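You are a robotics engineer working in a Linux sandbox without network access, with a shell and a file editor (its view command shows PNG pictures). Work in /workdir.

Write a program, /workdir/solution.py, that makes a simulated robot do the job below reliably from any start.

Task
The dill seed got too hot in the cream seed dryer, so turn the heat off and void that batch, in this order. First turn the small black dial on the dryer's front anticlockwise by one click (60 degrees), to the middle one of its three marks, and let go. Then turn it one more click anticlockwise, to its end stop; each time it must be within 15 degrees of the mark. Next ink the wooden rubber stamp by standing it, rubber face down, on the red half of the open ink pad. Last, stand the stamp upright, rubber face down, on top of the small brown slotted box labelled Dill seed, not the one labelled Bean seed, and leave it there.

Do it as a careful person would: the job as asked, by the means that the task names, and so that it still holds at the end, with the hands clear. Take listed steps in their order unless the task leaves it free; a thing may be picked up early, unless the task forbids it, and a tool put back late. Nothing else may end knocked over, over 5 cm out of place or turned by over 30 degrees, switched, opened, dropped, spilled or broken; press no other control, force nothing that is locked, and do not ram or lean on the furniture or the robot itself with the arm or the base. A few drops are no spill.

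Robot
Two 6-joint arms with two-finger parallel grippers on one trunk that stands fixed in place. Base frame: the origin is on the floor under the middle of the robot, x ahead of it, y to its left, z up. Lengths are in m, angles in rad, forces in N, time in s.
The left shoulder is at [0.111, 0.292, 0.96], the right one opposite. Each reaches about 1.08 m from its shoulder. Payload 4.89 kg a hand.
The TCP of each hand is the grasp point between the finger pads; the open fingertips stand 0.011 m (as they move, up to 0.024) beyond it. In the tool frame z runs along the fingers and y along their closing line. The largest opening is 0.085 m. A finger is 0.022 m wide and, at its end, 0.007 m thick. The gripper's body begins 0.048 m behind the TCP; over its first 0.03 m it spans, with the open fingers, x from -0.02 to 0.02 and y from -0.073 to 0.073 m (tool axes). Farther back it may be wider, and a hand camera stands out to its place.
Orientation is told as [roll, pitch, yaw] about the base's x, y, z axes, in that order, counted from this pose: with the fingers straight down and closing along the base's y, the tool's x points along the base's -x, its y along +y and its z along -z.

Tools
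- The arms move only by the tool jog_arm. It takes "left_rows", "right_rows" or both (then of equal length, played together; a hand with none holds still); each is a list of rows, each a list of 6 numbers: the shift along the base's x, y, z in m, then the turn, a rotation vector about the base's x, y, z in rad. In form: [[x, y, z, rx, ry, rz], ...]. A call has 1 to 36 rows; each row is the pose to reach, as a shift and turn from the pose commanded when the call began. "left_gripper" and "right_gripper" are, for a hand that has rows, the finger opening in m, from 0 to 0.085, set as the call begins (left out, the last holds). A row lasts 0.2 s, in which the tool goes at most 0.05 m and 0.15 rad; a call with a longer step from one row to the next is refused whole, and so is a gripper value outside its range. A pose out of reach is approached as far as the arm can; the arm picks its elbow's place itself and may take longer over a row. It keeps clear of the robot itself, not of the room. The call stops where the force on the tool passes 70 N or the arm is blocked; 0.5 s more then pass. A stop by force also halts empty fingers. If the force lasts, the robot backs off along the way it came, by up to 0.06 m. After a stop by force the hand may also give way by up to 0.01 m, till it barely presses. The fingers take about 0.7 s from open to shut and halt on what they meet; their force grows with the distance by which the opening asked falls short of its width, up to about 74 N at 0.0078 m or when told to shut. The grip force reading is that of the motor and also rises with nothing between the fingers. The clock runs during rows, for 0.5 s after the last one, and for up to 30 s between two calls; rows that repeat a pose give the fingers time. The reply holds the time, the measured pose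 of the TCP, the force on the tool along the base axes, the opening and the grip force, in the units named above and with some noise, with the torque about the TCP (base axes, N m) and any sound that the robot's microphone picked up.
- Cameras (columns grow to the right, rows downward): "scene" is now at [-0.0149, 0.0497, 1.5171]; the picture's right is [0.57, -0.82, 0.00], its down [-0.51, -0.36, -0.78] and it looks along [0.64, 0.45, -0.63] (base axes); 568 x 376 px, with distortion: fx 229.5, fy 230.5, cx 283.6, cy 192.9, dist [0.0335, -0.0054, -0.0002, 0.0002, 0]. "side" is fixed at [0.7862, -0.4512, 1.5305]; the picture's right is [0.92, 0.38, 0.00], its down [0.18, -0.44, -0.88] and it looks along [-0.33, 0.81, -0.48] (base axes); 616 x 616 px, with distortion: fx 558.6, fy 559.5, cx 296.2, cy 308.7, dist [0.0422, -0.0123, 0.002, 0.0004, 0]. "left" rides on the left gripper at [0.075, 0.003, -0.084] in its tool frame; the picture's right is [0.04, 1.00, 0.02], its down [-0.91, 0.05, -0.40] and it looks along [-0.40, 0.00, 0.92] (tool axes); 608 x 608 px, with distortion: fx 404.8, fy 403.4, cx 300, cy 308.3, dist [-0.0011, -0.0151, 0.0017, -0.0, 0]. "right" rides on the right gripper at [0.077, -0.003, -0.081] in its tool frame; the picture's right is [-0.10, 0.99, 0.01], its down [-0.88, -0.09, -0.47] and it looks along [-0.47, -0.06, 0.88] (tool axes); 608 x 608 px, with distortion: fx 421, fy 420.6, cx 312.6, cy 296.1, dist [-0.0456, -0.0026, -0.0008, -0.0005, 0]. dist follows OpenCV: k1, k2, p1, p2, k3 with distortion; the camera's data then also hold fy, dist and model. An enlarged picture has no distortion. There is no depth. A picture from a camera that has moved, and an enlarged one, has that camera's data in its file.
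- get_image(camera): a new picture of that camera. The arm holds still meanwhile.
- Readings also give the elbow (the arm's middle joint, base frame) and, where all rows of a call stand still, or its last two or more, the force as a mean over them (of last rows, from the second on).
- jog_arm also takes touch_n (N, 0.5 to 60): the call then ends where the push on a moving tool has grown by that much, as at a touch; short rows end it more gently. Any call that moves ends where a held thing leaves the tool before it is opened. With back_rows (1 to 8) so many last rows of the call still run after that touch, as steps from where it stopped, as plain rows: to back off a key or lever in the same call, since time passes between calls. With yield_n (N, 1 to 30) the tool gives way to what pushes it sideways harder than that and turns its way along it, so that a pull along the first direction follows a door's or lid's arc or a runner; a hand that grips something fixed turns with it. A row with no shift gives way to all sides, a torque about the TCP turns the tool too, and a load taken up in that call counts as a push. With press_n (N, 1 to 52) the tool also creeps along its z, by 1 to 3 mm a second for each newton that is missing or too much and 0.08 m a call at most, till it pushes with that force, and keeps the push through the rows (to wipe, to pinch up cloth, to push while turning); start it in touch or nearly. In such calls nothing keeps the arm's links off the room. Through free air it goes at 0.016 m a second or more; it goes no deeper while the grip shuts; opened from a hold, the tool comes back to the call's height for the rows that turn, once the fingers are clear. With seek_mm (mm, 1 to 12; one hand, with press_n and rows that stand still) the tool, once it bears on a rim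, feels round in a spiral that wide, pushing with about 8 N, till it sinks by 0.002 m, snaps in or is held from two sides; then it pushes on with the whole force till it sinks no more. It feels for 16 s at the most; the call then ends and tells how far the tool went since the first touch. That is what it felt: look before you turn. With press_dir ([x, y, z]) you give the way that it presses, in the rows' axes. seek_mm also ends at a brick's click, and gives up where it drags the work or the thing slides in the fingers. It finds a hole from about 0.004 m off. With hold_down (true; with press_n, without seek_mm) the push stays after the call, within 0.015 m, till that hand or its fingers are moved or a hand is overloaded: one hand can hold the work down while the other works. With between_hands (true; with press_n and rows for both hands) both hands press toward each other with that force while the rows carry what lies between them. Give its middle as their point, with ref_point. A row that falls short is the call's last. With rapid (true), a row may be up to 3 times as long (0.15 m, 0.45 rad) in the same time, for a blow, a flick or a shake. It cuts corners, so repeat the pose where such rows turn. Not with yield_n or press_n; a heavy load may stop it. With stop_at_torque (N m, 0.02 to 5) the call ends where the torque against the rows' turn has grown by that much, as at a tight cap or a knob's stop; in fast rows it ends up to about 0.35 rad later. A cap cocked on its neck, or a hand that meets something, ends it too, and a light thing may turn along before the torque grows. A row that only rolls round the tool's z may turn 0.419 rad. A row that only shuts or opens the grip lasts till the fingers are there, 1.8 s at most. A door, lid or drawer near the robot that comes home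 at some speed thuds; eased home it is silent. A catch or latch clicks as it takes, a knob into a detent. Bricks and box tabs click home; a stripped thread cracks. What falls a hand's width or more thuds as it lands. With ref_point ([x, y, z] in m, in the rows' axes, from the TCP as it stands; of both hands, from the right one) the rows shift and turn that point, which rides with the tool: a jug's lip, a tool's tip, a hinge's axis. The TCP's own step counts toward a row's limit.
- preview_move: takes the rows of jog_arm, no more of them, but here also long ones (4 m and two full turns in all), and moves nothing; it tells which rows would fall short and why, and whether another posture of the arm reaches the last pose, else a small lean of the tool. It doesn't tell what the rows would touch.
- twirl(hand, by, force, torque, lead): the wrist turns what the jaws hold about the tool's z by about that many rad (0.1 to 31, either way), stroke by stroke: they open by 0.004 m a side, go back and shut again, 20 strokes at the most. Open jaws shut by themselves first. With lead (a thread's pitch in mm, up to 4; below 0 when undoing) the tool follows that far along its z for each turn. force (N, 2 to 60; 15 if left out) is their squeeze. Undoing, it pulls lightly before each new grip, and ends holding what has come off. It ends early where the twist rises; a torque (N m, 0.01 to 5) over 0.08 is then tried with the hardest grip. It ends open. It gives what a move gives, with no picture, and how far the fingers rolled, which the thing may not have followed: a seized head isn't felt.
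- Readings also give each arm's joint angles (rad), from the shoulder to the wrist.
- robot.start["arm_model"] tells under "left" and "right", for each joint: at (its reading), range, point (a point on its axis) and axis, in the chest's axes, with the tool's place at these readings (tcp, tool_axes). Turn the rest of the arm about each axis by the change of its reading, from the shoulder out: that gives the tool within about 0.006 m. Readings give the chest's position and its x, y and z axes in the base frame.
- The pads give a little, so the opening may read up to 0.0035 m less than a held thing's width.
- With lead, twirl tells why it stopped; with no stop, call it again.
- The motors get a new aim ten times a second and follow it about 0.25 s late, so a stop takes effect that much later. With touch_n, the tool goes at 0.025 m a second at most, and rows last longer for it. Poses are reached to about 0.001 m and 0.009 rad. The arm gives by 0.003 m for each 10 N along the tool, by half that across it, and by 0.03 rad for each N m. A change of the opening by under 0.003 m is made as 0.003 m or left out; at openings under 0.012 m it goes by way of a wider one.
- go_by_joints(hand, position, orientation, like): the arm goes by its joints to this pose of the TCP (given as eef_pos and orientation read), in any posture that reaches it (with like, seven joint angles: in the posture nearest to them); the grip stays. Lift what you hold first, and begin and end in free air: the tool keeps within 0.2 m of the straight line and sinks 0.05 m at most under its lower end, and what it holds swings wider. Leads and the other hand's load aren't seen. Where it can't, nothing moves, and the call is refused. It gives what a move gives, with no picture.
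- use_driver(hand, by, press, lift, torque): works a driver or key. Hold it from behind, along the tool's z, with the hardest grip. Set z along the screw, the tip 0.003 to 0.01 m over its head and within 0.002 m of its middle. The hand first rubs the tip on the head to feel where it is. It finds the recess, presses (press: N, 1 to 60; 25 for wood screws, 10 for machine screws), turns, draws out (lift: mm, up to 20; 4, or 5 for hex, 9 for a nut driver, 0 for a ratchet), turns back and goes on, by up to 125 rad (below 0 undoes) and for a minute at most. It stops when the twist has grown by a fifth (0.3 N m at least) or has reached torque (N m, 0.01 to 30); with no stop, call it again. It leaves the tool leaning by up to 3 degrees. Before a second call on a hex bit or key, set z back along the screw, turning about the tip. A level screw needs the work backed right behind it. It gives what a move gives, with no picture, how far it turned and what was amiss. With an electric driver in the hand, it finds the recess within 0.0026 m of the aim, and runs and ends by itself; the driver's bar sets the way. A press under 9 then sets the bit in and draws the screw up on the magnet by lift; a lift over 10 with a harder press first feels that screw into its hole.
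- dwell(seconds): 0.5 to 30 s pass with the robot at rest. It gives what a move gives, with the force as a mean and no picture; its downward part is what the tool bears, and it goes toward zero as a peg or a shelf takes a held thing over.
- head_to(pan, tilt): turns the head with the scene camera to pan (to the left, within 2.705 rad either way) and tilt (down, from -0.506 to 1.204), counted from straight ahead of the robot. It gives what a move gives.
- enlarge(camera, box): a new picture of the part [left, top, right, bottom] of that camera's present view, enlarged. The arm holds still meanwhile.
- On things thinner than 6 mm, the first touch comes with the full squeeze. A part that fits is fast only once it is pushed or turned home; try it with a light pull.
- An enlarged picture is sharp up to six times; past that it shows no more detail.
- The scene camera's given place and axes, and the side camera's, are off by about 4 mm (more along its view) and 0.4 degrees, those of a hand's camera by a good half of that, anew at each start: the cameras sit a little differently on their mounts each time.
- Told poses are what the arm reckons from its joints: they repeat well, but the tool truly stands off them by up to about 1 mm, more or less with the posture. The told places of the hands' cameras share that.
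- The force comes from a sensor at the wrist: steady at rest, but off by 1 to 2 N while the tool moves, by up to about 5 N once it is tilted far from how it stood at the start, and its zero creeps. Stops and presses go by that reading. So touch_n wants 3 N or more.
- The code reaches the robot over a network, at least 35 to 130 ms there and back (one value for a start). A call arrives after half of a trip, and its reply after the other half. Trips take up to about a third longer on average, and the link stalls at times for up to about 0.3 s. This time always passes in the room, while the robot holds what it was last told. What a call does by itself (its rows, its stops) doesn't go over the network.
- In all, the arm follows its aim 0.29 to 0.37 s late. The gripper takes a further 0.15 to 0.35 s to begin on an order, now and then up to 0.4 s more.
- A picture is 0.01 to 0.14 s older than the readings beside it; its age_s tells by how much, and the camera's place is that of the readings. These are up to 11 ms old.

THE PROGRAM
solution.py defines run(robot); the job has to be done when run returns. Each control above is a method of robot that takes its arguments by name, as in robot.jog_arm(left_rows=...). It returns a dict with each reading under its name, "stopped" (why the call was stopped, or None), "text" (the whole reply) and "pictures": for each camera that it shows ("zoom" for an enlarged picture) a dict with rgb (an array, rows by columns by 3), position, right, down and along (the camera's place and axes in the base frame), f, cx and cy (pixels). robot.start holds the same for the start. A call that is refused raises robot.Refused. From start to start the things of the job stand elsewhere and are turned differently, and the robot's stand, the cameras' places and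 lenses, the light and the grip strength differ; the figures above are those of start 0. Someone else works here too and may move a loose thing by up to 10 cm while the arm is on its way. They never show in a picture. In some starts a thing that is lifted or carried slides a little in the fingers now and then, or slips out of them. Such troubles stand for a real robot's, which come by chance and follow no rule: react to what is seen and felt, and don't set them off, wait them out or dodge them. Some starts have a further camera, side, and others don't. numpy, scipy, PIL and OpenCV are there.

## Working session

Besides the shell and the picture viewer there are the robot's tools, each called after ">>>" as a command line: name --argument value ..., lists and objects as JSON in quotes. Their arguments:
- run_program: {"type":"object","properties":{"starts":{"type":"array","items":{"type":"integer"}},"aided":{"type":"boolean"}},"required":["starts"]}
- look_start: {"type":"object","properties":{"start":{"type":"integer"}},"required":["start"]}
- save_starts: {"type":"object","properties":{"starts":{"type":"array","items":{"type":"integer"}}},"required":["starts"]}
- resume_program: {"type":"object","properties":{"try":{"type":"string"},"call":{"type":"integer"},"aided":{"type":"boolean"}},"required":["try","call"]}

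Start 0 reads:
clock: 0.0
left_eef_pos: [0.3857, 0.4064, 1.2752]
left_orientation: [0.0, 0.002, -0.002]
left_ft_force: [0.0, 0.0, 0.0]
left_moment: [0.0, 0.0, 0.0]
left_opening: 0.0853
left_finger_force: 0.1
left_joint angles: [-0.382, -0.384, 0.0, 1.524, 1.14, 1.571, -0.384]
left_elbow: [-0.0852, 0.3541, 1.354]
right_eef_pos: [0.3868, 0.0334, 1.276]
right_orientation: [0.0, 0.0, 0.0]
right_ft_force: [0.0, 0.0, 0.0]
right_moment: [0.0, 0.0, 0.0]
right_opening: 0.0853
right_finger_force: 0.1
right_joint angles: [0.705, 0.18, 0.0, 1.026, 1.208, 1.571, 0.705]
right_elbow: [0.113, -0.3649, 1.3778]
chest position: [-0.0001, 0.0002, 0.96]
chest axes: [[1.0, -0.0001, 0.0], [0.0001, 1.0, 0.0], [0.0, 0.0, 1.0]]
head pan, tilt: [0.609, 0.679]
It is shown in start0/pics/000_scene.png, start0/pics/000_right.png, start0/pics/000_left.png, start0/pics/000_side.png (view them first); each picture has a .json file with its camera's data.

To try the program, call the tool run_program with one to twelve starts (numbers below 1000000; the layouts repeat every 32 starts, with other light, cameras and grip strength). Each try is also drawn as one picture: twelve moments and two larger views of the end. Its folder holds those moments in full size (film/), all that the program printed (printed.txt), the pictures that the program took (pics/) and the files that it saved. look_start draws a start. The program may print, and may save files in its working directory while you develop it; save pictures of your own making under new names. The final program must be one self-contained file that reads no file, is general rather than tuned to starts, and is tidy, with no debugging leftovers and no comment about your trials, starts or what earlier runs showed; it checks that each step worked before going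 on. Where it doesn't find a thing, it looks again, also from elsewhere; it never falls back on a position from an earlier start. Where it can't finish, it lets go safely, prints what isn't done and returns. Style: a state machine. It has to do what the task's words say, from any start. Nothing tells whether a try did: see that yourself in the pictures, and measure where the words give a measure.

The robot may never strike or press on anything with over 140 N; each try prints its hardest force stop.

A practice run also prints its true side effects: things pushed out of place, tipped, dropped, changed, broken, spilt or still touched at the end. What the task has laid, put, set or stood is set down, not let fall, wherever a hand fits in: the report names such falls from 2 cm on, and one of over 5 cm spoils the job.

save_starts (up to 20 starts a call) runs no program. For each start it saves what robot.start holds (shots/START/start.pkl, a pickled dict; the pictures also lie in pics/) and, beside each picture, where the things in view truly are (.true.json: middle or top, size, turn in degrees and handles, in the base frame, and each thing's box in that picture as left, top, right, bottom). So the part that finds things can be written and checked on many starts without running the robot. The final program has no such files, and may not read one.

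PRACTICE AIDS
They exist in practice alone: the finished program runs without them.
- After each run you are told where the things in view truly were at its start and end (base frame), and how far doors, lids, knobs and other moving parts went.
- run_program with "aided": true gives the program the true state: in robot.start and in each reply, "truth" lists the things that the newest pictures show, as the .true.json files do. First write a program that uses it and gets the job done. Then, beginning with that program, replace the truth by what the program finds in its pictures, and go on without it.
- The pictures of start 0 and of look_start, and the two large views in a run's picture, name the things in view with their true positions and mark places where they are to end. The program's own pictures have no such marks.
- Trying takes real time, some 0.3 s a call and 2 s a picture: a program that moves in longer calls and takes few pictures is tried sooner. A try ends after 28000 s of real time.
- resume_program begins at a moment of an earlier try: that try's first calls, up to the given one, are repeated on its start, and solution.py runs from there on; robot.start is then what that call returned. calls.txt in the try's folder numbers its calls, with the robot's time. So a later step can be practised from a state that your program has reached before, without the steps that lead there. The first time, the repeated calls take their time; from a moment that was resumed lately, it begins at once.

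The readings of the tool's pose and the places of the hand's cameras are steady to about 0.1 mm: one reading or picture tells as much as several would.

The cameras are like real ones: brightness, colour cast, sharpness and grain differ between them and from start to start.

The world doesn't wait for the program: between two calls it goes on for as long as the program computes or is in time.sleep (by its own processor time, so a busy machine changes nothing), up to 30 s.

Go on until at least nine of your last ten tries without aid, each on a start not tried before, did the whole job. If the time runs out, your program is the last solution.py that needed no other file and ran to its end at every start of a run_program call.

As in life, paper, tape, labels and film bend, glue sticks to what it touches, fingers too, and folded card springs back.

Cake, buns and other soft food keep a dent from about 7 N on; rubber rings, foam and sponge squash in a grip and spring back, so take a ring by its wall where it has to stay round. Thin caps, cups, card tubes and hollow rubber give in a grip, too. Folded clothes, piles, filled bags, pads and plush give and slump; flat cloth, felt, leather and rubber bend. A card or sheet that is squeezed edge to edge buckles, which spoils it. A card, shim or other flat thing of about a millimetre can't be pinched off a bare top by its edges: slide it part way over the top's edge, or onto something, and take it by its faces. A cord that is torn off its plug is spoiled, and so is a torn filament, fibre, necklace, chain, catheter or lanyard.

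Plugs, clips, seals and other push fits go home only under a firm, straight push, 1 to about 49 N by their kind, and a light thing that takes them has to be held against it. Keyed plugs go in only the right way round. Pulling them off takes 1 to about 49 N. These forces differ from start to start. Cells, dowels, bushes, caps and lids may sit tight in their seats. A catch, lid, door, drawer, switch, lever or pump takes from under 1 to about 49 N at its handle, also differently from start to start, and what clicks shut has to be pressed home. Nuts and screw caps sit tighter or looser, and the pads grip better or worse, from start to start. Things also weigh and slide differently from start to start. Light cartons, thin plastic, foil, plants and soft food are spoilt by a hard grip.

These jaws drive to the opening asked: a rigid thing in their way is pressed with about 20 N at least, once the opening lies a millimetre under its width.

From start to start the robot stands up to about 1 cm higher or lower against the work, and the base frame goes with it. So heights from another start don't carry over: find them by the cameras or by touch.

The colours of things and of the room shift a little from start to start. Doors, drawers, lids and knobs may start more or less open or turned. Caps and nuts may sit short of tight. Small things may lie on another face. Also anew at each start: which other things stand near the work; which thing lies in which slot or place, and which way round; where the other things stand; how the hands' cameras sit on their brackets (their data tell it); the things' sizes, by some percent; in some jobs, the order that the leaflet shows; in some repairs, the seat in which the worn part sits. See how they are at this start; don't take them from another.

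```bash
cd /workdir; ls -laR . | head -50; cat start0/pics/*.json; python3 -c "import cv2, numpy, scipy, PIL; print(cv2.__version__, numpy.__version__, scipy.__version__, PIL.__version__)"; nproc; free -g; pip list 2>/dev/null
```

```text
.:
total 16
drwxr-xr-x  4 agent agent 4096 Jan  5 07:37 .
drwxr-xr-x 22 root  root  4096 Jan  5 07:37 ..
drwxr-xr-x  2 agent agent 4096 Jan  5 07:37 pics
drwxr-xr-x  3 agent agent 4096 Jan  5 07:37 start0

./pics:
total 8
drwxr-xr-x 2 agent agent 4096 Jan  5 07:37 .
drwxr-xr-x 4 agent agent 4096 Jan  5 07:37 ..

./start0:
total 12
drwxr-xr-x 3 agent agent 4096 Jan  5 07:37 .
drwxr-xr-x 4 agent agent 4096 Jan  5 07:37 ..
drwxr-xr-x 2 agent agent 4096 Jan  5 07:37 pics

./start0/pics:
total 1932
drwxr-xr-x 2 agent agent   4096 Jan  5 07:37 .
drwxr-xr-x 3 agent agent   4096 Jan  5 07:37 ..
-rw-r--r-- 1 agent agent    274 Jan  1  1970 000_left.json
-rw-r--r-- 1 agent agent 519074 Jan  1  1970 000_left.png
-rw-r--r-- 1 agent agent    279 Jan  1  1970 000_right.json
-rw-r--r-- 1 agent agent 524235 Jan  1  1970 000_right.png
-rw-r--r-- 1 agent agent    277 Jan  1  1970 000_scene.json
-rw-r--r-- 1 agent agent 330312 Jan  1  1970 000_scene.png
-rw-r--r-- 1 agent agent    274 Jan  1  1970 000_side.json
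-rw-r--r-- 1 agent agent 577017 Jan  1  1970 000_side.png
{"position": [0.3108, 0.4093, 1.3592], "right": [-0.0428, 0.999, -0.0173], "down": [0.9149, 0.0461, 0.4012], "along": [0.4016, 0.0014, -0.9158], "f": 404.8, "cx": 300.0, "cy": 308.3, "fy": 403.4, "dist": [-0.0011, -0.0151, 0.0017, -0.0, 0], "model": "radial", "age_s": 0.11}{"position": [0.3108, 0.0303, 1.3574], "right": [0.101, 0.9949, -0.0081], "down": [0.8754, -0.085, 0.4759], "along": [0.4728, -0.0551, -0.8795], "f": 421.0, "cx": 312.6, "cy": 296.1, "fy": 420.6, "dist": [-0.0456, -0.0026, -0.0008, -0.0005, 0], "model": "radial", "age_s": 0.122}{"position": [-0.0149, 0.0497, 1.5171], "right": [0.5727, -0.8198, 0.0], "down": [-0.5148, -0.3596, -0.7783], "along": [0.638, 0.4457, -0.6279], "f": 229.5, "cx": 283.6, "cy": 192.9, "fy": 230.5, "dist": [0.0335, -0.0054, -0.0002, 0.0002, 0], "model": "radial", "age_s": 0.123}{"position": [0.7862, -0.4512, 1.5305], "right": [0.9247, 0.3808, 0.0], "down": [0.1823, -0.4427, -0.878], "along": [-0.3343, 0.8118, -0.4787], "f": 558.6, "cx": 296.2, "cy": 308.7, "fy": 559.5, "dist": [0.0422, -0.0123, 0.002, 0.0004, 0], "model": "radial", "age_s": 0.111}4.12.0 2.3.5 1.16.1 12.3.0
2
               total        used        free      shared  buff/cache   available
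Mem:               3           0           3           0           0           3
Swap:              0           0           0
```

View /workdir/start0/pics/000_scene.png

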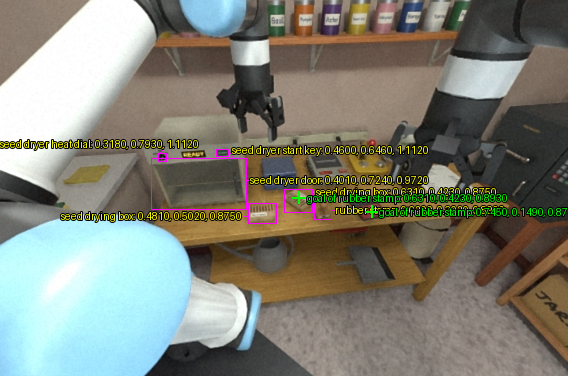

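View /workdir/start0/pics/000_right.png

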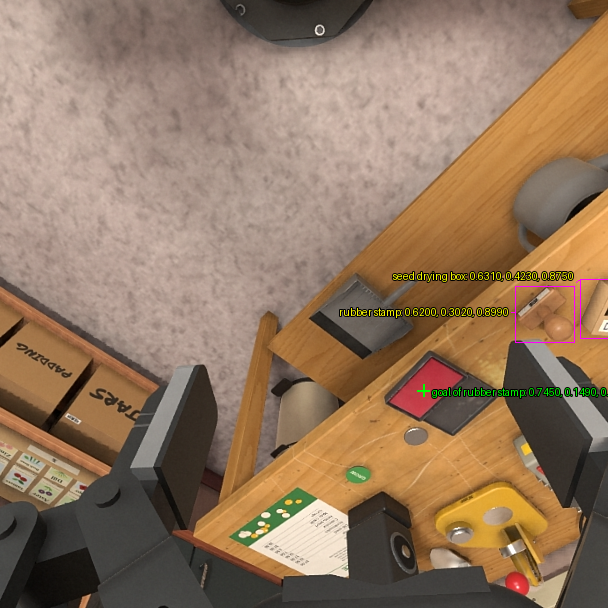

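View /workdir/start0/pics/000_left.png

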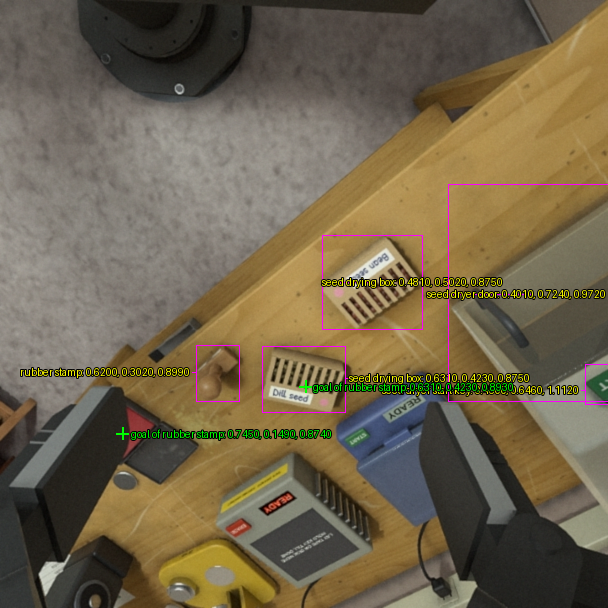

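View /workdir/start0/pics/000_side.png

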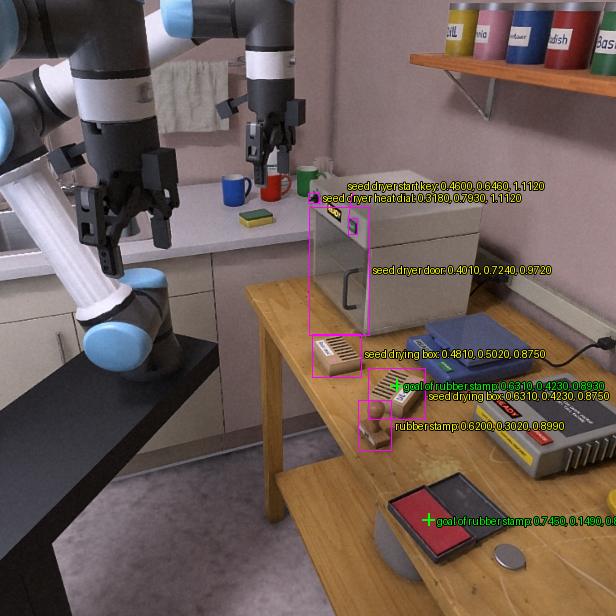

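>>> save_starts --starts '[0,1,2,3,4,5,6,7,8,9,10,11,12,13,14,15,16,17,18,19]'

```text
shots/0: start.pkl, pics/000_scene.true.json, pics/000_right.true.json, pics/000_left.true.json, pics/000_side.true.json
shots/1: start.pkl, pics/000_scene.true.json, pics/000_right.true.json, pics/000_left.true.json, pics/000_side.true.json
shots/2: start.pkl, pics/000_scene.true.json, pics/000_right.true.json, pics/000_left.true.json, pics/000_side.true.json
shots/3: start.pkl, pics/000_scene.true.json, pics/000_right.true.json, pics/000_left.true.json, pics/000_side.true.json
shots/4: start.pkl, pics/000_scene.true.json, pics/000_right.true.json, pics/000_left.true.json, pics/000_side.true.json
shots/5: start.pkl, pics/000_scene.true.json, pics/000_right.true.json, pics/000_left.true.json, pics/000_side.true.json
shots/6: start.pkl, pics/000_scene.true.json, pics/000_right.true.json, pics/000_left.true.json, pics/000_side.true.json
shots/7: start.pkl, pics/000_scene.true.json, pics/000_right.true.json, pics/000_left.true.json, pics/000_side.true.json
shots/8: start.pkl, pics/000_scene.true.json, pics/000_right.true.json, pics/000_left.true.json, pics/000_side.true.json
shots/9: start.pkl, pics/000_scene.true.json, pics/000_right.true.json, pics/000_left.true.json, pics/000_side.true.json
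shots/10: start.pkl, pics/000_scene.true.json, pics/000_right.true.json, pics/000_left.true.json, pics/000_side.true.json
shots/11: start.pkl, pics/000_scene.true.json, pics/000_right.true.json, pics/000_left.true.json, pics/000_side.true.json
shots/12: start.pkl, pics/000_scene.true.json, pics/000_right.true.json, pics/000_left.true.json, pics/000_side.true.json
shots/13: start.pkl, pics/000_scene.true.json, pics/000_right.true.json, pics/000_left.true.json, pics/000_side.true.json
shots/14: start.pkl, pics/000_scene.true.json, pics/000_right.true.json, pics/000_left.true.json, pics/000_side.true.json
shots/15: start.pkl, pics/000_scene.true.json, pics/000_right.true.json, pics/000_left.true.json, pics/000_side.true.json
shots/16: start.pkl, pics/000_scene.true.json, pics/000_right.true.json, pics/000_left.true.json, pics/000_side.true.json
shots/17: start.pkl, pics/000_scene.true.json, pics/000_right.true.json, pics/000_left.true.json, pics/000_side.true.json
shots/18: start.pkl, pics/000_scene.true.json, pics/000_right.true.json, pics/000_left.true.json, pics/000_side.true.json
shots/19: start.pkl, pics/000_scene.true.json, pics/000_right.true.json, pics/000_left.true.json, pics/000_side.true.json
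```

```bash
cd /workdir; ls -R shots/0; cat shots/0/pics/000_scene.true.json; echo; cat shots/0/pics/000_left.true.json; echo; python3 -c "
import pickle
d=pickle.load(open('shots/0/start.pkl','rb'))
for k,v in d.items():
    if k=='pictures':
        for c,p in v.items():
            print(c,{a:(b if a!='rgb' else (b.shape,b.dtype)) for a,b in p.items()})
    else: print(k,v)
"
```

```text
shots/0:
pics
start.pkl

shots/0/pics:
000_left.json
000_left.png
000_left.true.json
000_right.json
000_right.png
000_right.true.json
000_scene.json
000_scene.png
000_scene.true.json
000_side.json
000_side.png
000_side.true.json
{"time_s": 0.0, "things": [{"name": "seed dryer heat dial", "centre": [0.318, 0.793, 1.112], "handles": [[0.313, 0.789, 1.112]], "moves": "turns", "axis": [0.74, 0.68, 0.0], "pivot": [0.324, 0.798, 1.112], "now": 60.0, "shut_open": [-60.0, 60.0], "box": [158, 153, 166, 161]}, {"name": "rubber stamp", "centre": [0.62, 0.302, 0.899], "size": [0.062, 0.032, 0.078], "yaw": -43.0, "tilt": 0, "foot_top_z": [0.86, 0.938], "handles": [[0.62, 0.302, 0.921]], "box": [314, 200, 331, 219]}, {"name": "ink pad", "top": [0.745, 0.149, 0.874], "size": [0.096, 0.058], "yaw": -39.0}, {"name": "seed drying box", "centre": [0.631, 0.423, 0.875], "size": [0.1, 0.07, 0.03], "yaw": 79.0, "tilt": 0, "foot_top_z": [0.86, 0.89], "box": [284, 189, 312, 212]}, {"name": "seed dryer start key", "centre": [0.46, 0.646, 1.112], "handles": [[0.459, 0.644, 1.112]], "moves": "slides", "axis": [0.74, 0.68, 0.0], "now": -0.0, "shut_open": [0.0, 0.003], "box": [216, 149, 228, 156]}, {"name": "seed drying box", "centre": [0.481, 0.502, 0.875], "size": [0.1, 0.07, 0.03], "yaw": -47.0, "tilt": 0, "foot_top_z": [0.86, 0.89], "box": [248, 203, 276, 223]}, {"name": "seed dryer door", "centre": [0.401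, 0.724, 0.972], "handles": [[0.463, 0.608, 0.975]], "moves": "turns", "axis": [0.0, 0.0, -1.0], "pivot": [0.293, 0.839, 0.86], "now": 0.0, "shut_open": [0.0, 100.0], "box": [151, 158, 246, 209]}]}
{"time_s": 0.0, "things": [{"name": "seed dryer heat dial", "centre": [0.318, 0.793, 1.112], "handles": [[0.313, 0.789, 1.112]], "moves": "turns", "axis": [0.74, 0.68, 0.0], "pivot": [0.324, 0.798, 1.112], "now": 60.0, "shut_open": [-60.0, 60.0]}, {"name": "rubber stamp", "centre": [0.62, 0.302, 0.899], "size": [0.062, 0.032, 0.078], "yaw": -43.0, "tilt": 0, "foot_top_z": [0.86, 0.938], "handles": [[0.62, 0.302, 0.921]], "box": [196, 345, 239, 401]}, {"name": "ink pad", "top": [0.745, 0.149, 0.874], "size": [0.096, 0.058], "yaw": -39.0}, {"name": "seed drying box", "centre": [0.631, 0.423, 0.875], "size": [0.1, 0.07, 0.03], "yaw": 79.0, "tilt": 0, "foot_top_z": [0.86, 0.89], "box": [262, 346, 345, 412]}, {"name": "seed dryer start key", "centre": [0.46, 0.646, 1.112], "handles": [[0.459, 0.644, 1.112]], "moves": "slides", "axis": [0.74, 0.68, 0.0], "now": -0.0, "shut_open": [0.0, 0.003], "box": [585, 364, 618, 404]}, {"name": "seed drying box", "centre": [0.481, 0.502, 0.875], "size": [0.1, 0.07, 0.03], "yaw": -47.0, "tilt": 0, "foot_top_z": [0.86, 0.89], "box": [322, 235, 422, 329]}, {"name": "seed dryer door", "centre": [0.401, 0.724, 0.972], "handles": [[0.463, 0.608, 0.975]], "moves": "turns", "axis": [0.0, 0.0, -1.0], "pivot": [0.293, 0.839, 0.86], "now": 0.0, "shut_open": [0.0, 100.0], "box": [448, 184, 618, 401]}]}
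stopped None
text clock: 0.0
left_eef_pos: [0.3857, 0.4064, 1.2752]
left_orientation: [0.0, 0.002, -0.002]
left_ft_force: [0.0, 0.0, 0.0]
left_moment: [0.0, 0.0, 0.0]
left_opening: 0.0853
left_finger_force: 0.1
left_joint angles: [-0.382, -0.384, 0.0, 1.524, 1.14, 1.571, -0.384]
left_elbow: [-0.0852, 0.3541, 1.354]
right_eef_pos: [0.3868, 0.0334, 1.276]
right_orientation: [0.0, 0.0, 0.0]
right_ft_force: [0.0, 0.0, 0.0]
right_moment: [0.0, 0.0, 0.0]
right_opening: 0.0853
right_finger_force: 0.1
right_joint angles: [0.705, 0.18, 0.0, 1.026, 1.208, 1.571, 0.705]
right_elbow: [0.113, -0.3649, 1.3778]
chest position: [-0.0001, 0.0002, 0.96]
chest axes: [[1.0, -0.0001, 0.0], [0.0001, 1.0, 0.0], [0.0, 0.0, 1.0]]
head pan, tilt: [0.609, 0.679]
clock 0.0
left_eef_pos [0.3857, 0.4064, 1.2752]
left_orientation [0.0, 0.002, -0.002]
left_ft_force [0.0, 0.0, 0.0]
left_moment [0.0, 0.0, 0.0]
left_opening 0.0853
left_finger_force 0.1
left_joint angles [-0.382, -0.384, 0.0, 1.524, 1.14, 1.571, -0.384]
left_elbow [-0.0852, 0.3541, 1.354]
right_eef_pos [0.3868, 0.0334, 1.276]
right_orientation [0.0, 0.0, 0.0]
right_ft_force [0.0, 0.0, 0.0]
right_moment [0.0, 0.0, 0.0]
right_opening 0.0853
right_finger_force 0.1
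right_joint angles [0.705, 0.18, 0.0, 1.026, 1.208, 1.571, 0.705]
right_elbow [0.113, -0.3649, 1.3778]
chest position [-0.0001, 0.0002, 0.96]
chest axes [[1.0, -0.0001, 0.0], [0.0001, 1.0, 0.0], [0.0, 0.0, 1.0]]
head pan, tilt [0.609, 0.679]
scene {'position': array([-0.0149,  0.0497,  1.5171]), 'right': array([ 0.5727, -0.8198,  0.    ]), 'down': array([-0.5148, -0.3596, -0.7783]), 'along': array([ 0.638 ,  0.4457, -0.6279]), 'f': 229.5, 'cx': 283.6, 'cy': 192.9, 'fy': 230.5, 'dist': array([ 0.0335, -0.0054, -0.0002,  0.0002,  0.    ]), 'model': 'radial', 'age_s': 0.123, 'rgb': ((376, 568, 3), dtype('uint8'))}
right {'position': array([0.3108, 0.0303, 1.3574]), 'right': array([ 0.101 ,  0.9949, -0.0081]), 'down': array([ 0.8754, -0.085 ,  0.4759]), 'along': array([ 0.4728, -0.0551, -0.8795]), 'f': 421.0, 'cx': 312.6, 'cy': 296.1, 'fy': 420.6, 'dist': array([-0.0456, -0.0026, -0.0008, -0.0005,  0.    ]), 'model': 'radial', 'age_s': 0.122, 'rgb': ((608, 608, 3), dtype('uint8'))}
left {'position': array([0.3108, 0.4093, 1.3592]), 'right': array([-0.0428,  0.999 , -0.0173]), 'down': array([0.9149, 0.0461, 0.4012]), 'along': array([ 0.4016,  0.0014, -0.9158]), 'f': 404.8, 'cx': 300.0, 'cy': 308.3, 'fy': 403.4, 'dist': array([-0.0011, -0.0151,  0.0017, -0.    ,  0.    ]), 'model': 'radial', 'age_s': 0.11, 'rgb': ((608, 608, 3), dtype('uint8'))}
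side {'position': array([ 0.7862, -0.4512,  1.5305]), 'right': array([0.9247, 0.3808, 0.    ]), 'down': array([ 0.1823, -0.4427, -0.878 ]), 'along': array([-0.3343,  0.8118, -0.4787]), 'f': 558.6, 'cx': 296.2, 'cy': 308.7, 'fy': 559.5, 'dist': array([ 0.0422, -0.0123,  0.002 ,  0.0004,  0.    ]), 'model': 'radial', 'age_s': 0.111, 'rgb': ((616, 616, 3), dtype('uint8'))}
arm_model {'left': {'at': [-0.38223, -0.38327, 0.0, 1.52437, 1.13918, 1.5708, -0.38432], 'range': [[-2.96706, 2.96706], [-1.65806, 1.95477], [0.0, 0.0], [0.03491, 2.86234], [-1.15192, 4.76475], [-2.96706, 2.96706], [-3.05433, 3.05433]], 'point': [[0.06, 0.42, 0.0], [0.1115, 0.292, 0.0], [0.1115, 0.292, 0.0], [-0.0849, 0.3542, 0.3942], [0.2458, 0.4871, 0.5575], [0.2931, 0.3693, 0.5575], [0.3858, 0.4065, 0.4573]], 'axis': [[0.0, 0.0, -1.0], [-0.373, 0.9278, 0.0], [0.0, 0.0, 0.0], [-0.373, 0.9278, 0.0], [0.373, -0.9278, 0.0], [0.9278, 0.373, -0.0018], [0.0017, 0.0006, 1.0]], 'slides': [False, False, False, False, False, False, False], 'tcp': [0.3855, 0.4064, 0.3152], 'tool_axes': [[-1.0, 0.0021, 0.0017], [0.0021, 1.0, -0.0006], [-0.0017, -0.0006, -1.0]]}, 'right': {'at': [0.70459, 0.18029, 0.0, 1.0259, 1.20724, 1.57062, 0.70476], 'range': [[-2.96706, 2.96706], [-1.65806, 1.95477], [0.0, 0.0], [0.03491, 2.86234], [-1.15192, 4.76475], [-2.96706, 2.96706], [-3.05433, 3.05433]], 'point': [[0.06, -0.42, 0.0], [-0.0294, -0.3149, 0.0], [-0.0294, -0.3149, 0.0], [0.1135, -0.3653, 0.4181], [0.3926, -0.1281, 0.5579], [0.3103, -0.0313, 0.5579], [0.3866, 0.0335, 0.458]], 'axis': [[0.0, 0.0, 1.0], [-0.6477, 0.7619, 0.0], [0.0, 0.0, 0.0], [-0.6477, 0.7619, 0.0], [0.6477, -0.7619, 0.0], [-0.7619, -0.6477, -0.0011], [0.0007, 0.0008, -1.0]], 'slides': [False, False, False, False, False, False, False], 'tcp': [0.3867, 0.0336,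 0.316], 'tool_axes': [[-1.0, 0.0002, -0.0007], [0.0002, 1.0, 0.0008], [0.0007, 0.0008, -1.0]]}}
```

```bash
cd /workdir; cat > lst.py <<'E'
import pickle,json,glob,sys,numpy as np
for s in sorted(int(p.split('/')[1]) for p in glob.glob('shots/*')):
    d=pickle.load(open(f'shots/{s}/start.pkl','rb'))
    t=json.load(open(f'shots/{s}/pics/000_scene.true.json'))['things']
    print('==',s,list(d['pictures']),'L',d['left_eef_pos'],d['left_orientation'],'R',d['right_eef_pos'],d['right_orientation'],d['head pan, tilt'],d['chest position'], d['pictures']['scene']['rgb'].shape,d['pictures']['left']['rgb'].shape)
    for x in sorted(t,key=lambda x:x['name']):
        if 'key' in x['name'] or 'door' in x['name']: continue
        print('   ',x['name'],x.get('centre',x.get('top')),x.get('size'),x.get('yaw'),x.get('tilt'),x.get('axis'),x.get('now'),x.get('foot_top_z'))
E
python3 lst.py
python3 -c "
from PIL import Image
import glob
for k in range(2):
  W=Image.new('RGB',(568*3,376*4))
  for i in range(10):
    W.paste(Image.open(f'shots/{k*10+i}/pics/000_scene.png'),(568*(i%3),376*(i//3)))
  W.save(f'pics/scenes{k}.png')
"
```

```text
== 0 ['scene', 'right', 'left', 'side'] L [0.3857, 0.4064, 1.2752] [0.0, 0.002, -0.002] R [0.3868, 0.0334, 1.276] [0.0, 0.0, 0.0] [0.609, 0.679] [-0.0001, 0.0002, 0.96] (376, 568, 3) (608, 608, 3)
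    ink pad [0.745, 0.149, 0.874] [0.096, 0.058] -39.0 None None None None
    rubber stamp [0.62, 0.302, 0.899] [0.062, 0.032, 0.078] -43.0 0 None None [0.86, 0.938]
    seed dryer heat dial [0.318, 0.793, 1.112] None None None [0.74, 0.68, 0.0] 60.0 None
    seed drying box [0.631, 0.423, 0.875] [0.1, 0.07, 0.03] 79.0 0 None None [0.86, 0.89]
    seed drying box [0.481, 0.502, 0.875] [0.1, 0.07, 0.03] -47.0 0 None None [0.86, 0.89]
== 1 ['scene', 'right', 'left', 'side'] L [0.3178, 0.2225, 1.3376] [0.0, 0.002, -0.002] R [0.3818, -0.0695, 1.2829] [0.0, 0.0, 0.0] [0.185, 0.653] [0.0001, -0.0, 0.9599] (376, 568, 3) (608, 608, 3)
    ink pad [0.685, -0.184, 0.881] [0.096, 0.058] -74.0 None None None None
    rubber stamp [0.724, 0.007, 0.906] [0.062, 0.032, 0.078] -166.0 0 None None [0.867, 0.945]
    seed dryer heat dial [0.702, 0.489, 1.119] None None None [0.99, 0.12, 0.0] 60.0 None
    seed drying box [0.649, 0.275, 0.882] [0.1, 0.07, 0.03] 30.0 0 None None [0.867, 0.897]
== 2 ['scene', 'right', 'left', 'side'] L [0.3722, 0.11, 1.337] [-0.002, -0.002, 0.002] R [0.3258, -0.2104, 1.3282] [0.0, 0.0, 0.0] [0.044, 0.593] [0.0002, -0.0001, 0.9599] (376, 568, 3) (608, 608, 3)
    ink pad [0.7, -0.349, 0.869] [0.096, 0.058] 88.0 None None None None
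    rubber stamp [0.627, -0.219, 0.894] [0.062, 0.032, 0.078] 50.0 0 None None [0.855, 0.933]
    seed dryer heat dial [0.73, 0.362, 1.107] None None None [1.0, 0.01, 0.0] 60.0 None
    seed drying box [0.678, -0.069, 0.87] [0.1, 0.07, 0.03] -179.0 0 None None [0.855, 0.885]
== 3 ['scene', 'right', 'left', 'side'] L [0.3978, 0.5741, 1.2696] [0.0, 0.0, 0.0] R [0.351, -0.1655, 1.307] [0.0, 0.0, 0.0] [-0.002, 0.637] [0.0, -0.0, 0.9601] (376, 568, 3) (608, 608, 3)
    ink pad [0.707, -0.415, 0.868] [0.096, 0.058] -16.0 None None None None
    rubber stamp [0.726, -0.213, 0.893] [0.062, 0.032, 0.078] 90.0 0 None None [0.854, 0.932]
    seed dryer heat dial [0.736, 0.337, 1.106] None None None [0.99, 0.1, 0.0] 60.0 None
    seed drying box [0.722, -0.108, 0.869] [0.1, 0.07, 0.03] -15.0 0 None None [0.854, 0.884]
== 4 ['scene', 'right', 'left', 'side'] L [0.3757, 0.0983, 1.3032] [0.0, -0.002, 0.0] R [0.3559, -0.1542, 1.2739] [0.0, 0.0, 0.0] [0.243, 0.628] [-0.0001, 0.0001, 0.9602] (376, 568, 3) (608, 608, 3)
    ink pad [0.821, -0.31, 0.872] [0.096, 0.058] 99.0 None None None None
    rubber stamp [0.667, -0.235, 0.897] [0.062, 0.032, 0.078] -85.0 0 None None [0.858, 0.936]
    seed dryer heat dial [0.734, 0.42, 1.11] None None None [0.99, 0.11, 0.0] 60.0 None
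    seed drying box [0.716, -0.079, 0.873] [0.1, 0.07, 0.03] -108.0 0 None None [0.858, 0.888]
== 5 ['scene', 'right', 'left', 'side'] L [0.443, 0.4328, 1.2663] [0.0, 0.0, 0.0] R [0.3148, -0.355, 1.3839] [0.0, 0.0, -0.002] [-0.771, 0.609] [-0.0001, -0.0001, 0.96] (376, 568, 3) (608, 608, 3)
    ink pad [0.328, -0.717, 0.864] [0.096, 0.058] -41.0 None None None None
    rubber stamp [0.424, -0.582, 0.889] [0.062, 0.032, 0.078] 71.0 0 None None [0.85, 0.928]
    seed dryer heat dial [0.824, -0.187, 1.102] None None None [0.75, -0.66, 0.0] 60.0 None
    seed drying box [0.492, -0.469, 0.865] [0.1, 0.07, 0.03] 153.0 0 None None [0.85, 0.88]
== 6 ['scene', 'right', 'left', 'side'] L [0.3815, -0.0708, 1.2769] [0.0, 0.0, 0.0] R [0.3273, -0.3438, 1.3494] [0.0, -0.003, 0.0] [-0.641, 0.759] [-0.0001, 0.0, 0.9599] (376, 568, 3) (608, 608, 3)
    ink pad [0.194, -0.758, 0.875] [0.096, 0.058] -61.0 None None None None
    rubber stamp [0.292, -0.598, 0.9] [0.062, 0.032, 0.078] -31.0 0 None None [0.861, 0.939]
    seed dryer heat dial [0.768, -0.246, 1.113] None None None [0.71, -0.7, 0.0] 60.0 None
    seed drying box [0.406, -0.542, 0.876] [0.1, 0.07, 0.03] 60.0 0 None None [0.861, 0.891]
== 7 ['scene', 'right', 'left', 'side'] L [0.3631, 0.6232, 1.2752] [0.0, 0.0, 0.0] R [0.3636, -0.1351, 1.3233] [0.002, 0.0, 0.0] [-0.045, 0.705] [-0.0, 0.0001, 0.9601] (376, 568, 3) (608, 608, 3)
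    ink pad [0.812, -0.215, 0.873] [0.096, 0.058] 79.0 None None None None
    rubber stamp [0.665, -0.122, 0.898] [0.062, 0.032, 0.078] -77.0 0 None None [0.859, 0.937]
    seed dryer heat dial [0.788, 0.404, 1.111] None None None [1.0, 0.01, 0.0] 60.0 None
    seed drying box [0.738, -0.063, 0.874] [0.1, 0.07, 0.03] -100.0 0 None None [0.859, 0.889]
== 8 ['scene', 'right', 'left', 'side'] L [0.3739, 0.616, 1.2863] [0.0, 0.0, 0.0] R [0.3586, -0.1476, 1.2858] [0.0, 0.0, 0.0] [0.061, 0.492] [-0.0, 0.0, 0.9601] (376, 568, 3) (608, 608, 3)
    ink pad [0.678, -0.263, 0.884] [0.096, 0.058] -122.0 None None None None
    rubber stamp [0.656, -0.151, 0.909] [0.062, 0.032, 0.078] 167.0 0 None None [0.87, 0.948]
    seed dryer heat dial [0.755, 0.428, 1.122] None None None [1.0, 0.05, 0.0] 60.0 None
    seed drying box [0.778, -0.05, 0.885] [0.1, 0.07, 0.03] 47.0 0 None None [0.87, 0.9]
== 9 ['scene', 'right', 'left', 'side'] L [0.3709, 0.1144, 1.3273] [0.0, 0.0, 0.0] R [0.3272, -0.2091, 1.3437] [0.0, 0.0, 0.0] [0.058, 0.567] [-0.0001, -0.0001, 0.9601] (376, 568, 3) (608, 608, 3)
    ink pad [0.686, -0.367, 0.875] [0.096, 0.058] -78.0 None None None None
    rubber stamp [0.665, -0.208, 0.9] [0.062, 0.032, 0.078] 44.0 0 None None [0.861, 0.939]
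    seed dryer heat dial [0.717, 0.392, 1.113] None None None [1.0, 0.07, 0.0] 60.0 None
    seed drying box [0.66, -0.055, 0.876] [0.1, 0.07, 0.03] -9.0 0 None None [0.861, 0.891]
== 10 ['scene', 'right', 'left', 'side'] L [0.3583, 0.6239, 1.3138] [0.0, 0.0, 0.0] R [0.3698, -0.1182, 1.2821] [0.002, 0.002, -0.002] [0.087, 0.677] [-0.0001, -0.0001, 0.96] (376, 568, 3) (608, 608, 3)
    ink pad [0.721, -0.242, 0.881] [0.096, 0.058] -166.0 None None None None
    rubber stamp [0.691, -0.159, 0.906] [0.062, 0.032, 0.078] -96.0 0 None None [0.867, 0.945]
    seed dryer heat dial [0.771, 0.428, 1.119] None None None [1.0, 0.02, 0.0] 60.0 None
    seed drying box [0.698, -0.045, 0.882] [0.1, 0.07, 0.03] -140.0 0 None None [0.867, 0.897]
== 11 ['scene', 'right', 'left', 'side'] L [0.3742, 0.1024, 1.2849] [0.002, 0.0, 0.0] R [0.3483, -0.1697, 1.2857] [0.004, -0.002, 0.003] [0.066, 0.51] [-0.0003, -0.0001, 0.96] (376, 568, 3) (608, 608, 3)
    ink pad [0.71, -0.347, 0.883] [0.096, 0.058] 30.0 None None None None
    rubber stamp [0.736, -0.155, 0.908] [0.062, 0.032, 0.078] -8.0 0 None None [0.869, 0.947]
    seed dryer heat dial [0.73, 0.426, 1.121] None None None [1.0, 0.03, 0.0] 60.0 None
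    seed drying box [0.681, -0.032, 0.884] [0.1, 0.07, 0.03] 103.0 0 None None [0.869, 0.899]
== 12 ['scene', 'right', 'left', 'side'] L [0.372, 0.6134, 1.2762] [-0.002, 0.0, -0.002] R [0.3658, -0.1301, 1.2763] [0.0, 0.0, 0.0] [-0.003, 0.766] [0.0001, -0.0001, 0.9601] (376, 568, 3) (608, 608, 3)
    ink pad [0.711, -0.334, 0.874] [0.096, 0.058] 37.0 None None None None
    rubber stamp [0.735, -0.131, 0.899] [0.062, 0.032, 0.078] -70.0 0 None None [0.86, 0.938]
    seed dryer heat dial [0.764, 0.424, 1.112] None None None [1.0, 0.02, 0.0] 60.0 None
    seed drying box [0.739, -0.026, 0.875] [0.1, 0.07, 0.03] 12.0 0 None None [0.86, 0.89]
== 13 ['scene', 'right', 'left', 'side'] L [0.2766, 0.5238, 1.3365] [0.0, -0.002, 0.0] R [0.4225, -0.2159, 1.28] [0.0, 0.0, 0.0] [0.129, 0.421] [0.0, -0.0, 0.9599] (376, 568, 3) (608, 608, 3)
    ink pad [0.738, -0.28, 0.878] [0.096, 0.058] 110.0 None None None None
    rubber stamp [0.701, -0.176, 0.903] [0.062, 0.032, 0.078] -165.0 0 None None [0.864, 0.942]
    seed dryer heat dial [0.763, 0.398, 1.116] None None None [1.0, 0.0, 0.0] 60.0 None
    seed drying box [0.716, -0.067, 0.879] [0.1, 0.07, 0.03] -165.0 0 None None [0.864, 0.894]
== 14 ['scene', 'right', 'left', 'side'] L [0.3773, 0.0932, 1.3276] [0.0, 0.0, 0.0] R [0.3189, -0.221, 1.3182] [0.0, 0.0, 0.0] [-0.103, 0.75] [-0.0001, 0.0001, 0.9598] (376, 568, 3) (608, 608, 3)
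    ink pad [0.729, -0.362, 0.879] [0.096, 0.058] 86.0 None None None None
    rubber stamp [0.563, -0.221, 0.904] [0.062, 0.032, 0.078] -103.0 0 None None [0.865, 0.943]
    seed dryer heat dial [0.711, 0.339, 1.117] None None None [1.0, 0.0, 0.0] 60.0 None
    seed drying box [0.685, -0.182, 0.88] [0.1, 0.07, 0.03] -178.0 0 None None [0.865, 0.895]
== 15 ['scene', 'right', 'left', 'side'] L [0.3822, 0.0678, 1.2721] [-0.002, -0.002, -0.002] R [0.4137, -0.2321, 1.272] [0.002, -0.002, 0.0] [-0.096, 0.567] [-0.0, -0.0001, 0.9602] (376, 568, 3) (608, 608, 3)
    ink pad [0.683, -0.401, 0.87] [0.096, 0.058] 58.0 None None None None
    rubber stamp [0.676, -0.247, 0.895] [0.062, 0.032, 0.078] 100.0 0 None None [0.856, 0.934]
    seed dryer heat dial [0.837, 0.319, 1.108] None None None [0.99, -0.12, 0.0] 60.0 None
    seed drying box [0.714, -0.118, 0.871] [0.1, 0.07, 0.03] -107.0 0 None None [0.856, 0.886]
== 16 ['scene', 'right', 'left', 'side'] L [0.3495, 0.4384, 1.2721] [0.002, 0.0, 0.0] R [0.3842, 0.0491, 1.2715] [-0.002, 0.0, 0.002] [0.778, 0.674] [0.0, -0.0001, 0.96] (376, 568, 3) (608, 608, 3)
    ink pad [0.677, 0.177, 0.87] [0.096, 0.058] 41.0 None None None None
    rubber stamp [0.631, 0.35, 0.895] [0.062, 0.032, 0.078] 35.0 0 None None [0.856, 0.934]
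    seed dryer heat dial [0.252, 0.777, 1.108] None None None [0.73, 0.68, 0.0] 60.0 None
    seed drying box [0.546, 0.41, 0.871] [0.1, 0.07, 0.03] -73.0 0 None None [0.856, 0.886]
    seed drying box [0.416, 0.486, 0.871] [0.1, 0.07, 0.03] -47.0 0 None None [0.856, 0.886]
== 17 ['scene', 'right', 'left', 'side'] L [0.3048, 0.4705, 1.3152] [0.0, 0.0, 0.0] R [0.3844, 0.0545, 1.2682] [-0.002, 0.0, 0.0] [0.599, 0.792] [0.0, 0.0001, 0.9602] (376, 568, 3) (608, 608, 3)
    flashlight [0.433, 0.635, 0.958] [0.042, 0.042, 0.21] 39.0 0 None None [0.853, 1.063]
    ink pad [0.8, 0.178, 0.867] [0.096, 0.058] -60.0 None None None None
    rubber stamp [0.662, 0.263, 0.892] [0.062, 0.032, 0.078] 115.0 0 None None [0.853, 0.931]
    seed dryer heat dial [0.388, 0.773, 1.105] None None None [0.77, 0.63, 0.0] 60.0 None
    seed drying box [0.608, 0.392, 0.868] [0.1, 0.07, 0.03] -137.0 0 None None [0.853, 0.883]
== 18 ['scene', 'right', 'left', 'side'] L [0.3683, 0.123, 1.286] [0.0, 0.0, 0.0] R [0.4178, -0.2243, 1.2853] [0.0, 0.0, 0.0] [0.138, 0.628] [0.0002, 0.0001, 0.96] (376, 568, 3) (608, 608, 3)
    ink pad [0.733, -0.319, 0.884] [0.096, 0.058] 24.0 None None None None
    rubber stamp [0.782, -0.144, 0.909] [0.062, 0.032, 0.078] -107.0 0 None None [0.87, 0.948]
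    seed dryer heat dial [0.777, 0.43, 1.122] None None None [1.0, 0.01, 0.0] 60.0 None
    seed drying box [0.746, -0.034, 0.885] [0.1, 0.07, 0.03] 25.0 0 None None [0.87, 0.9]
== 19 ['scene', 'right', 'left', 'side'] L [0.2894, 0.3763, 1.3203] [0.002, 0.0, 0.0] R [0.3883, 0.0119, 1.2924] [0.0, 0.0, -0.002] [0.84, 0.616] [0.0001, -0.0001, 0.9599] (376, 568, 3) (608, 608, 3)
    ink pad [0.699, 0.201, 0.868] [0.096, 0.058] -34.0 None None None None
    rubber stamp [0.677, 0.442, 0.893] [0.062, 0.032, 0.078] 156.0 0 None None [0.854, 0.932]
    seed dryer heat dial [0.274, 0.84, 1.106] None None None [0.71, 0.7, 0.0] 60.0 None
    seed drying box [0.578, 0.509, 0.869] [0.1, 0.07, 0.03] 148.0 0 None None [0.854, 0.884]
```

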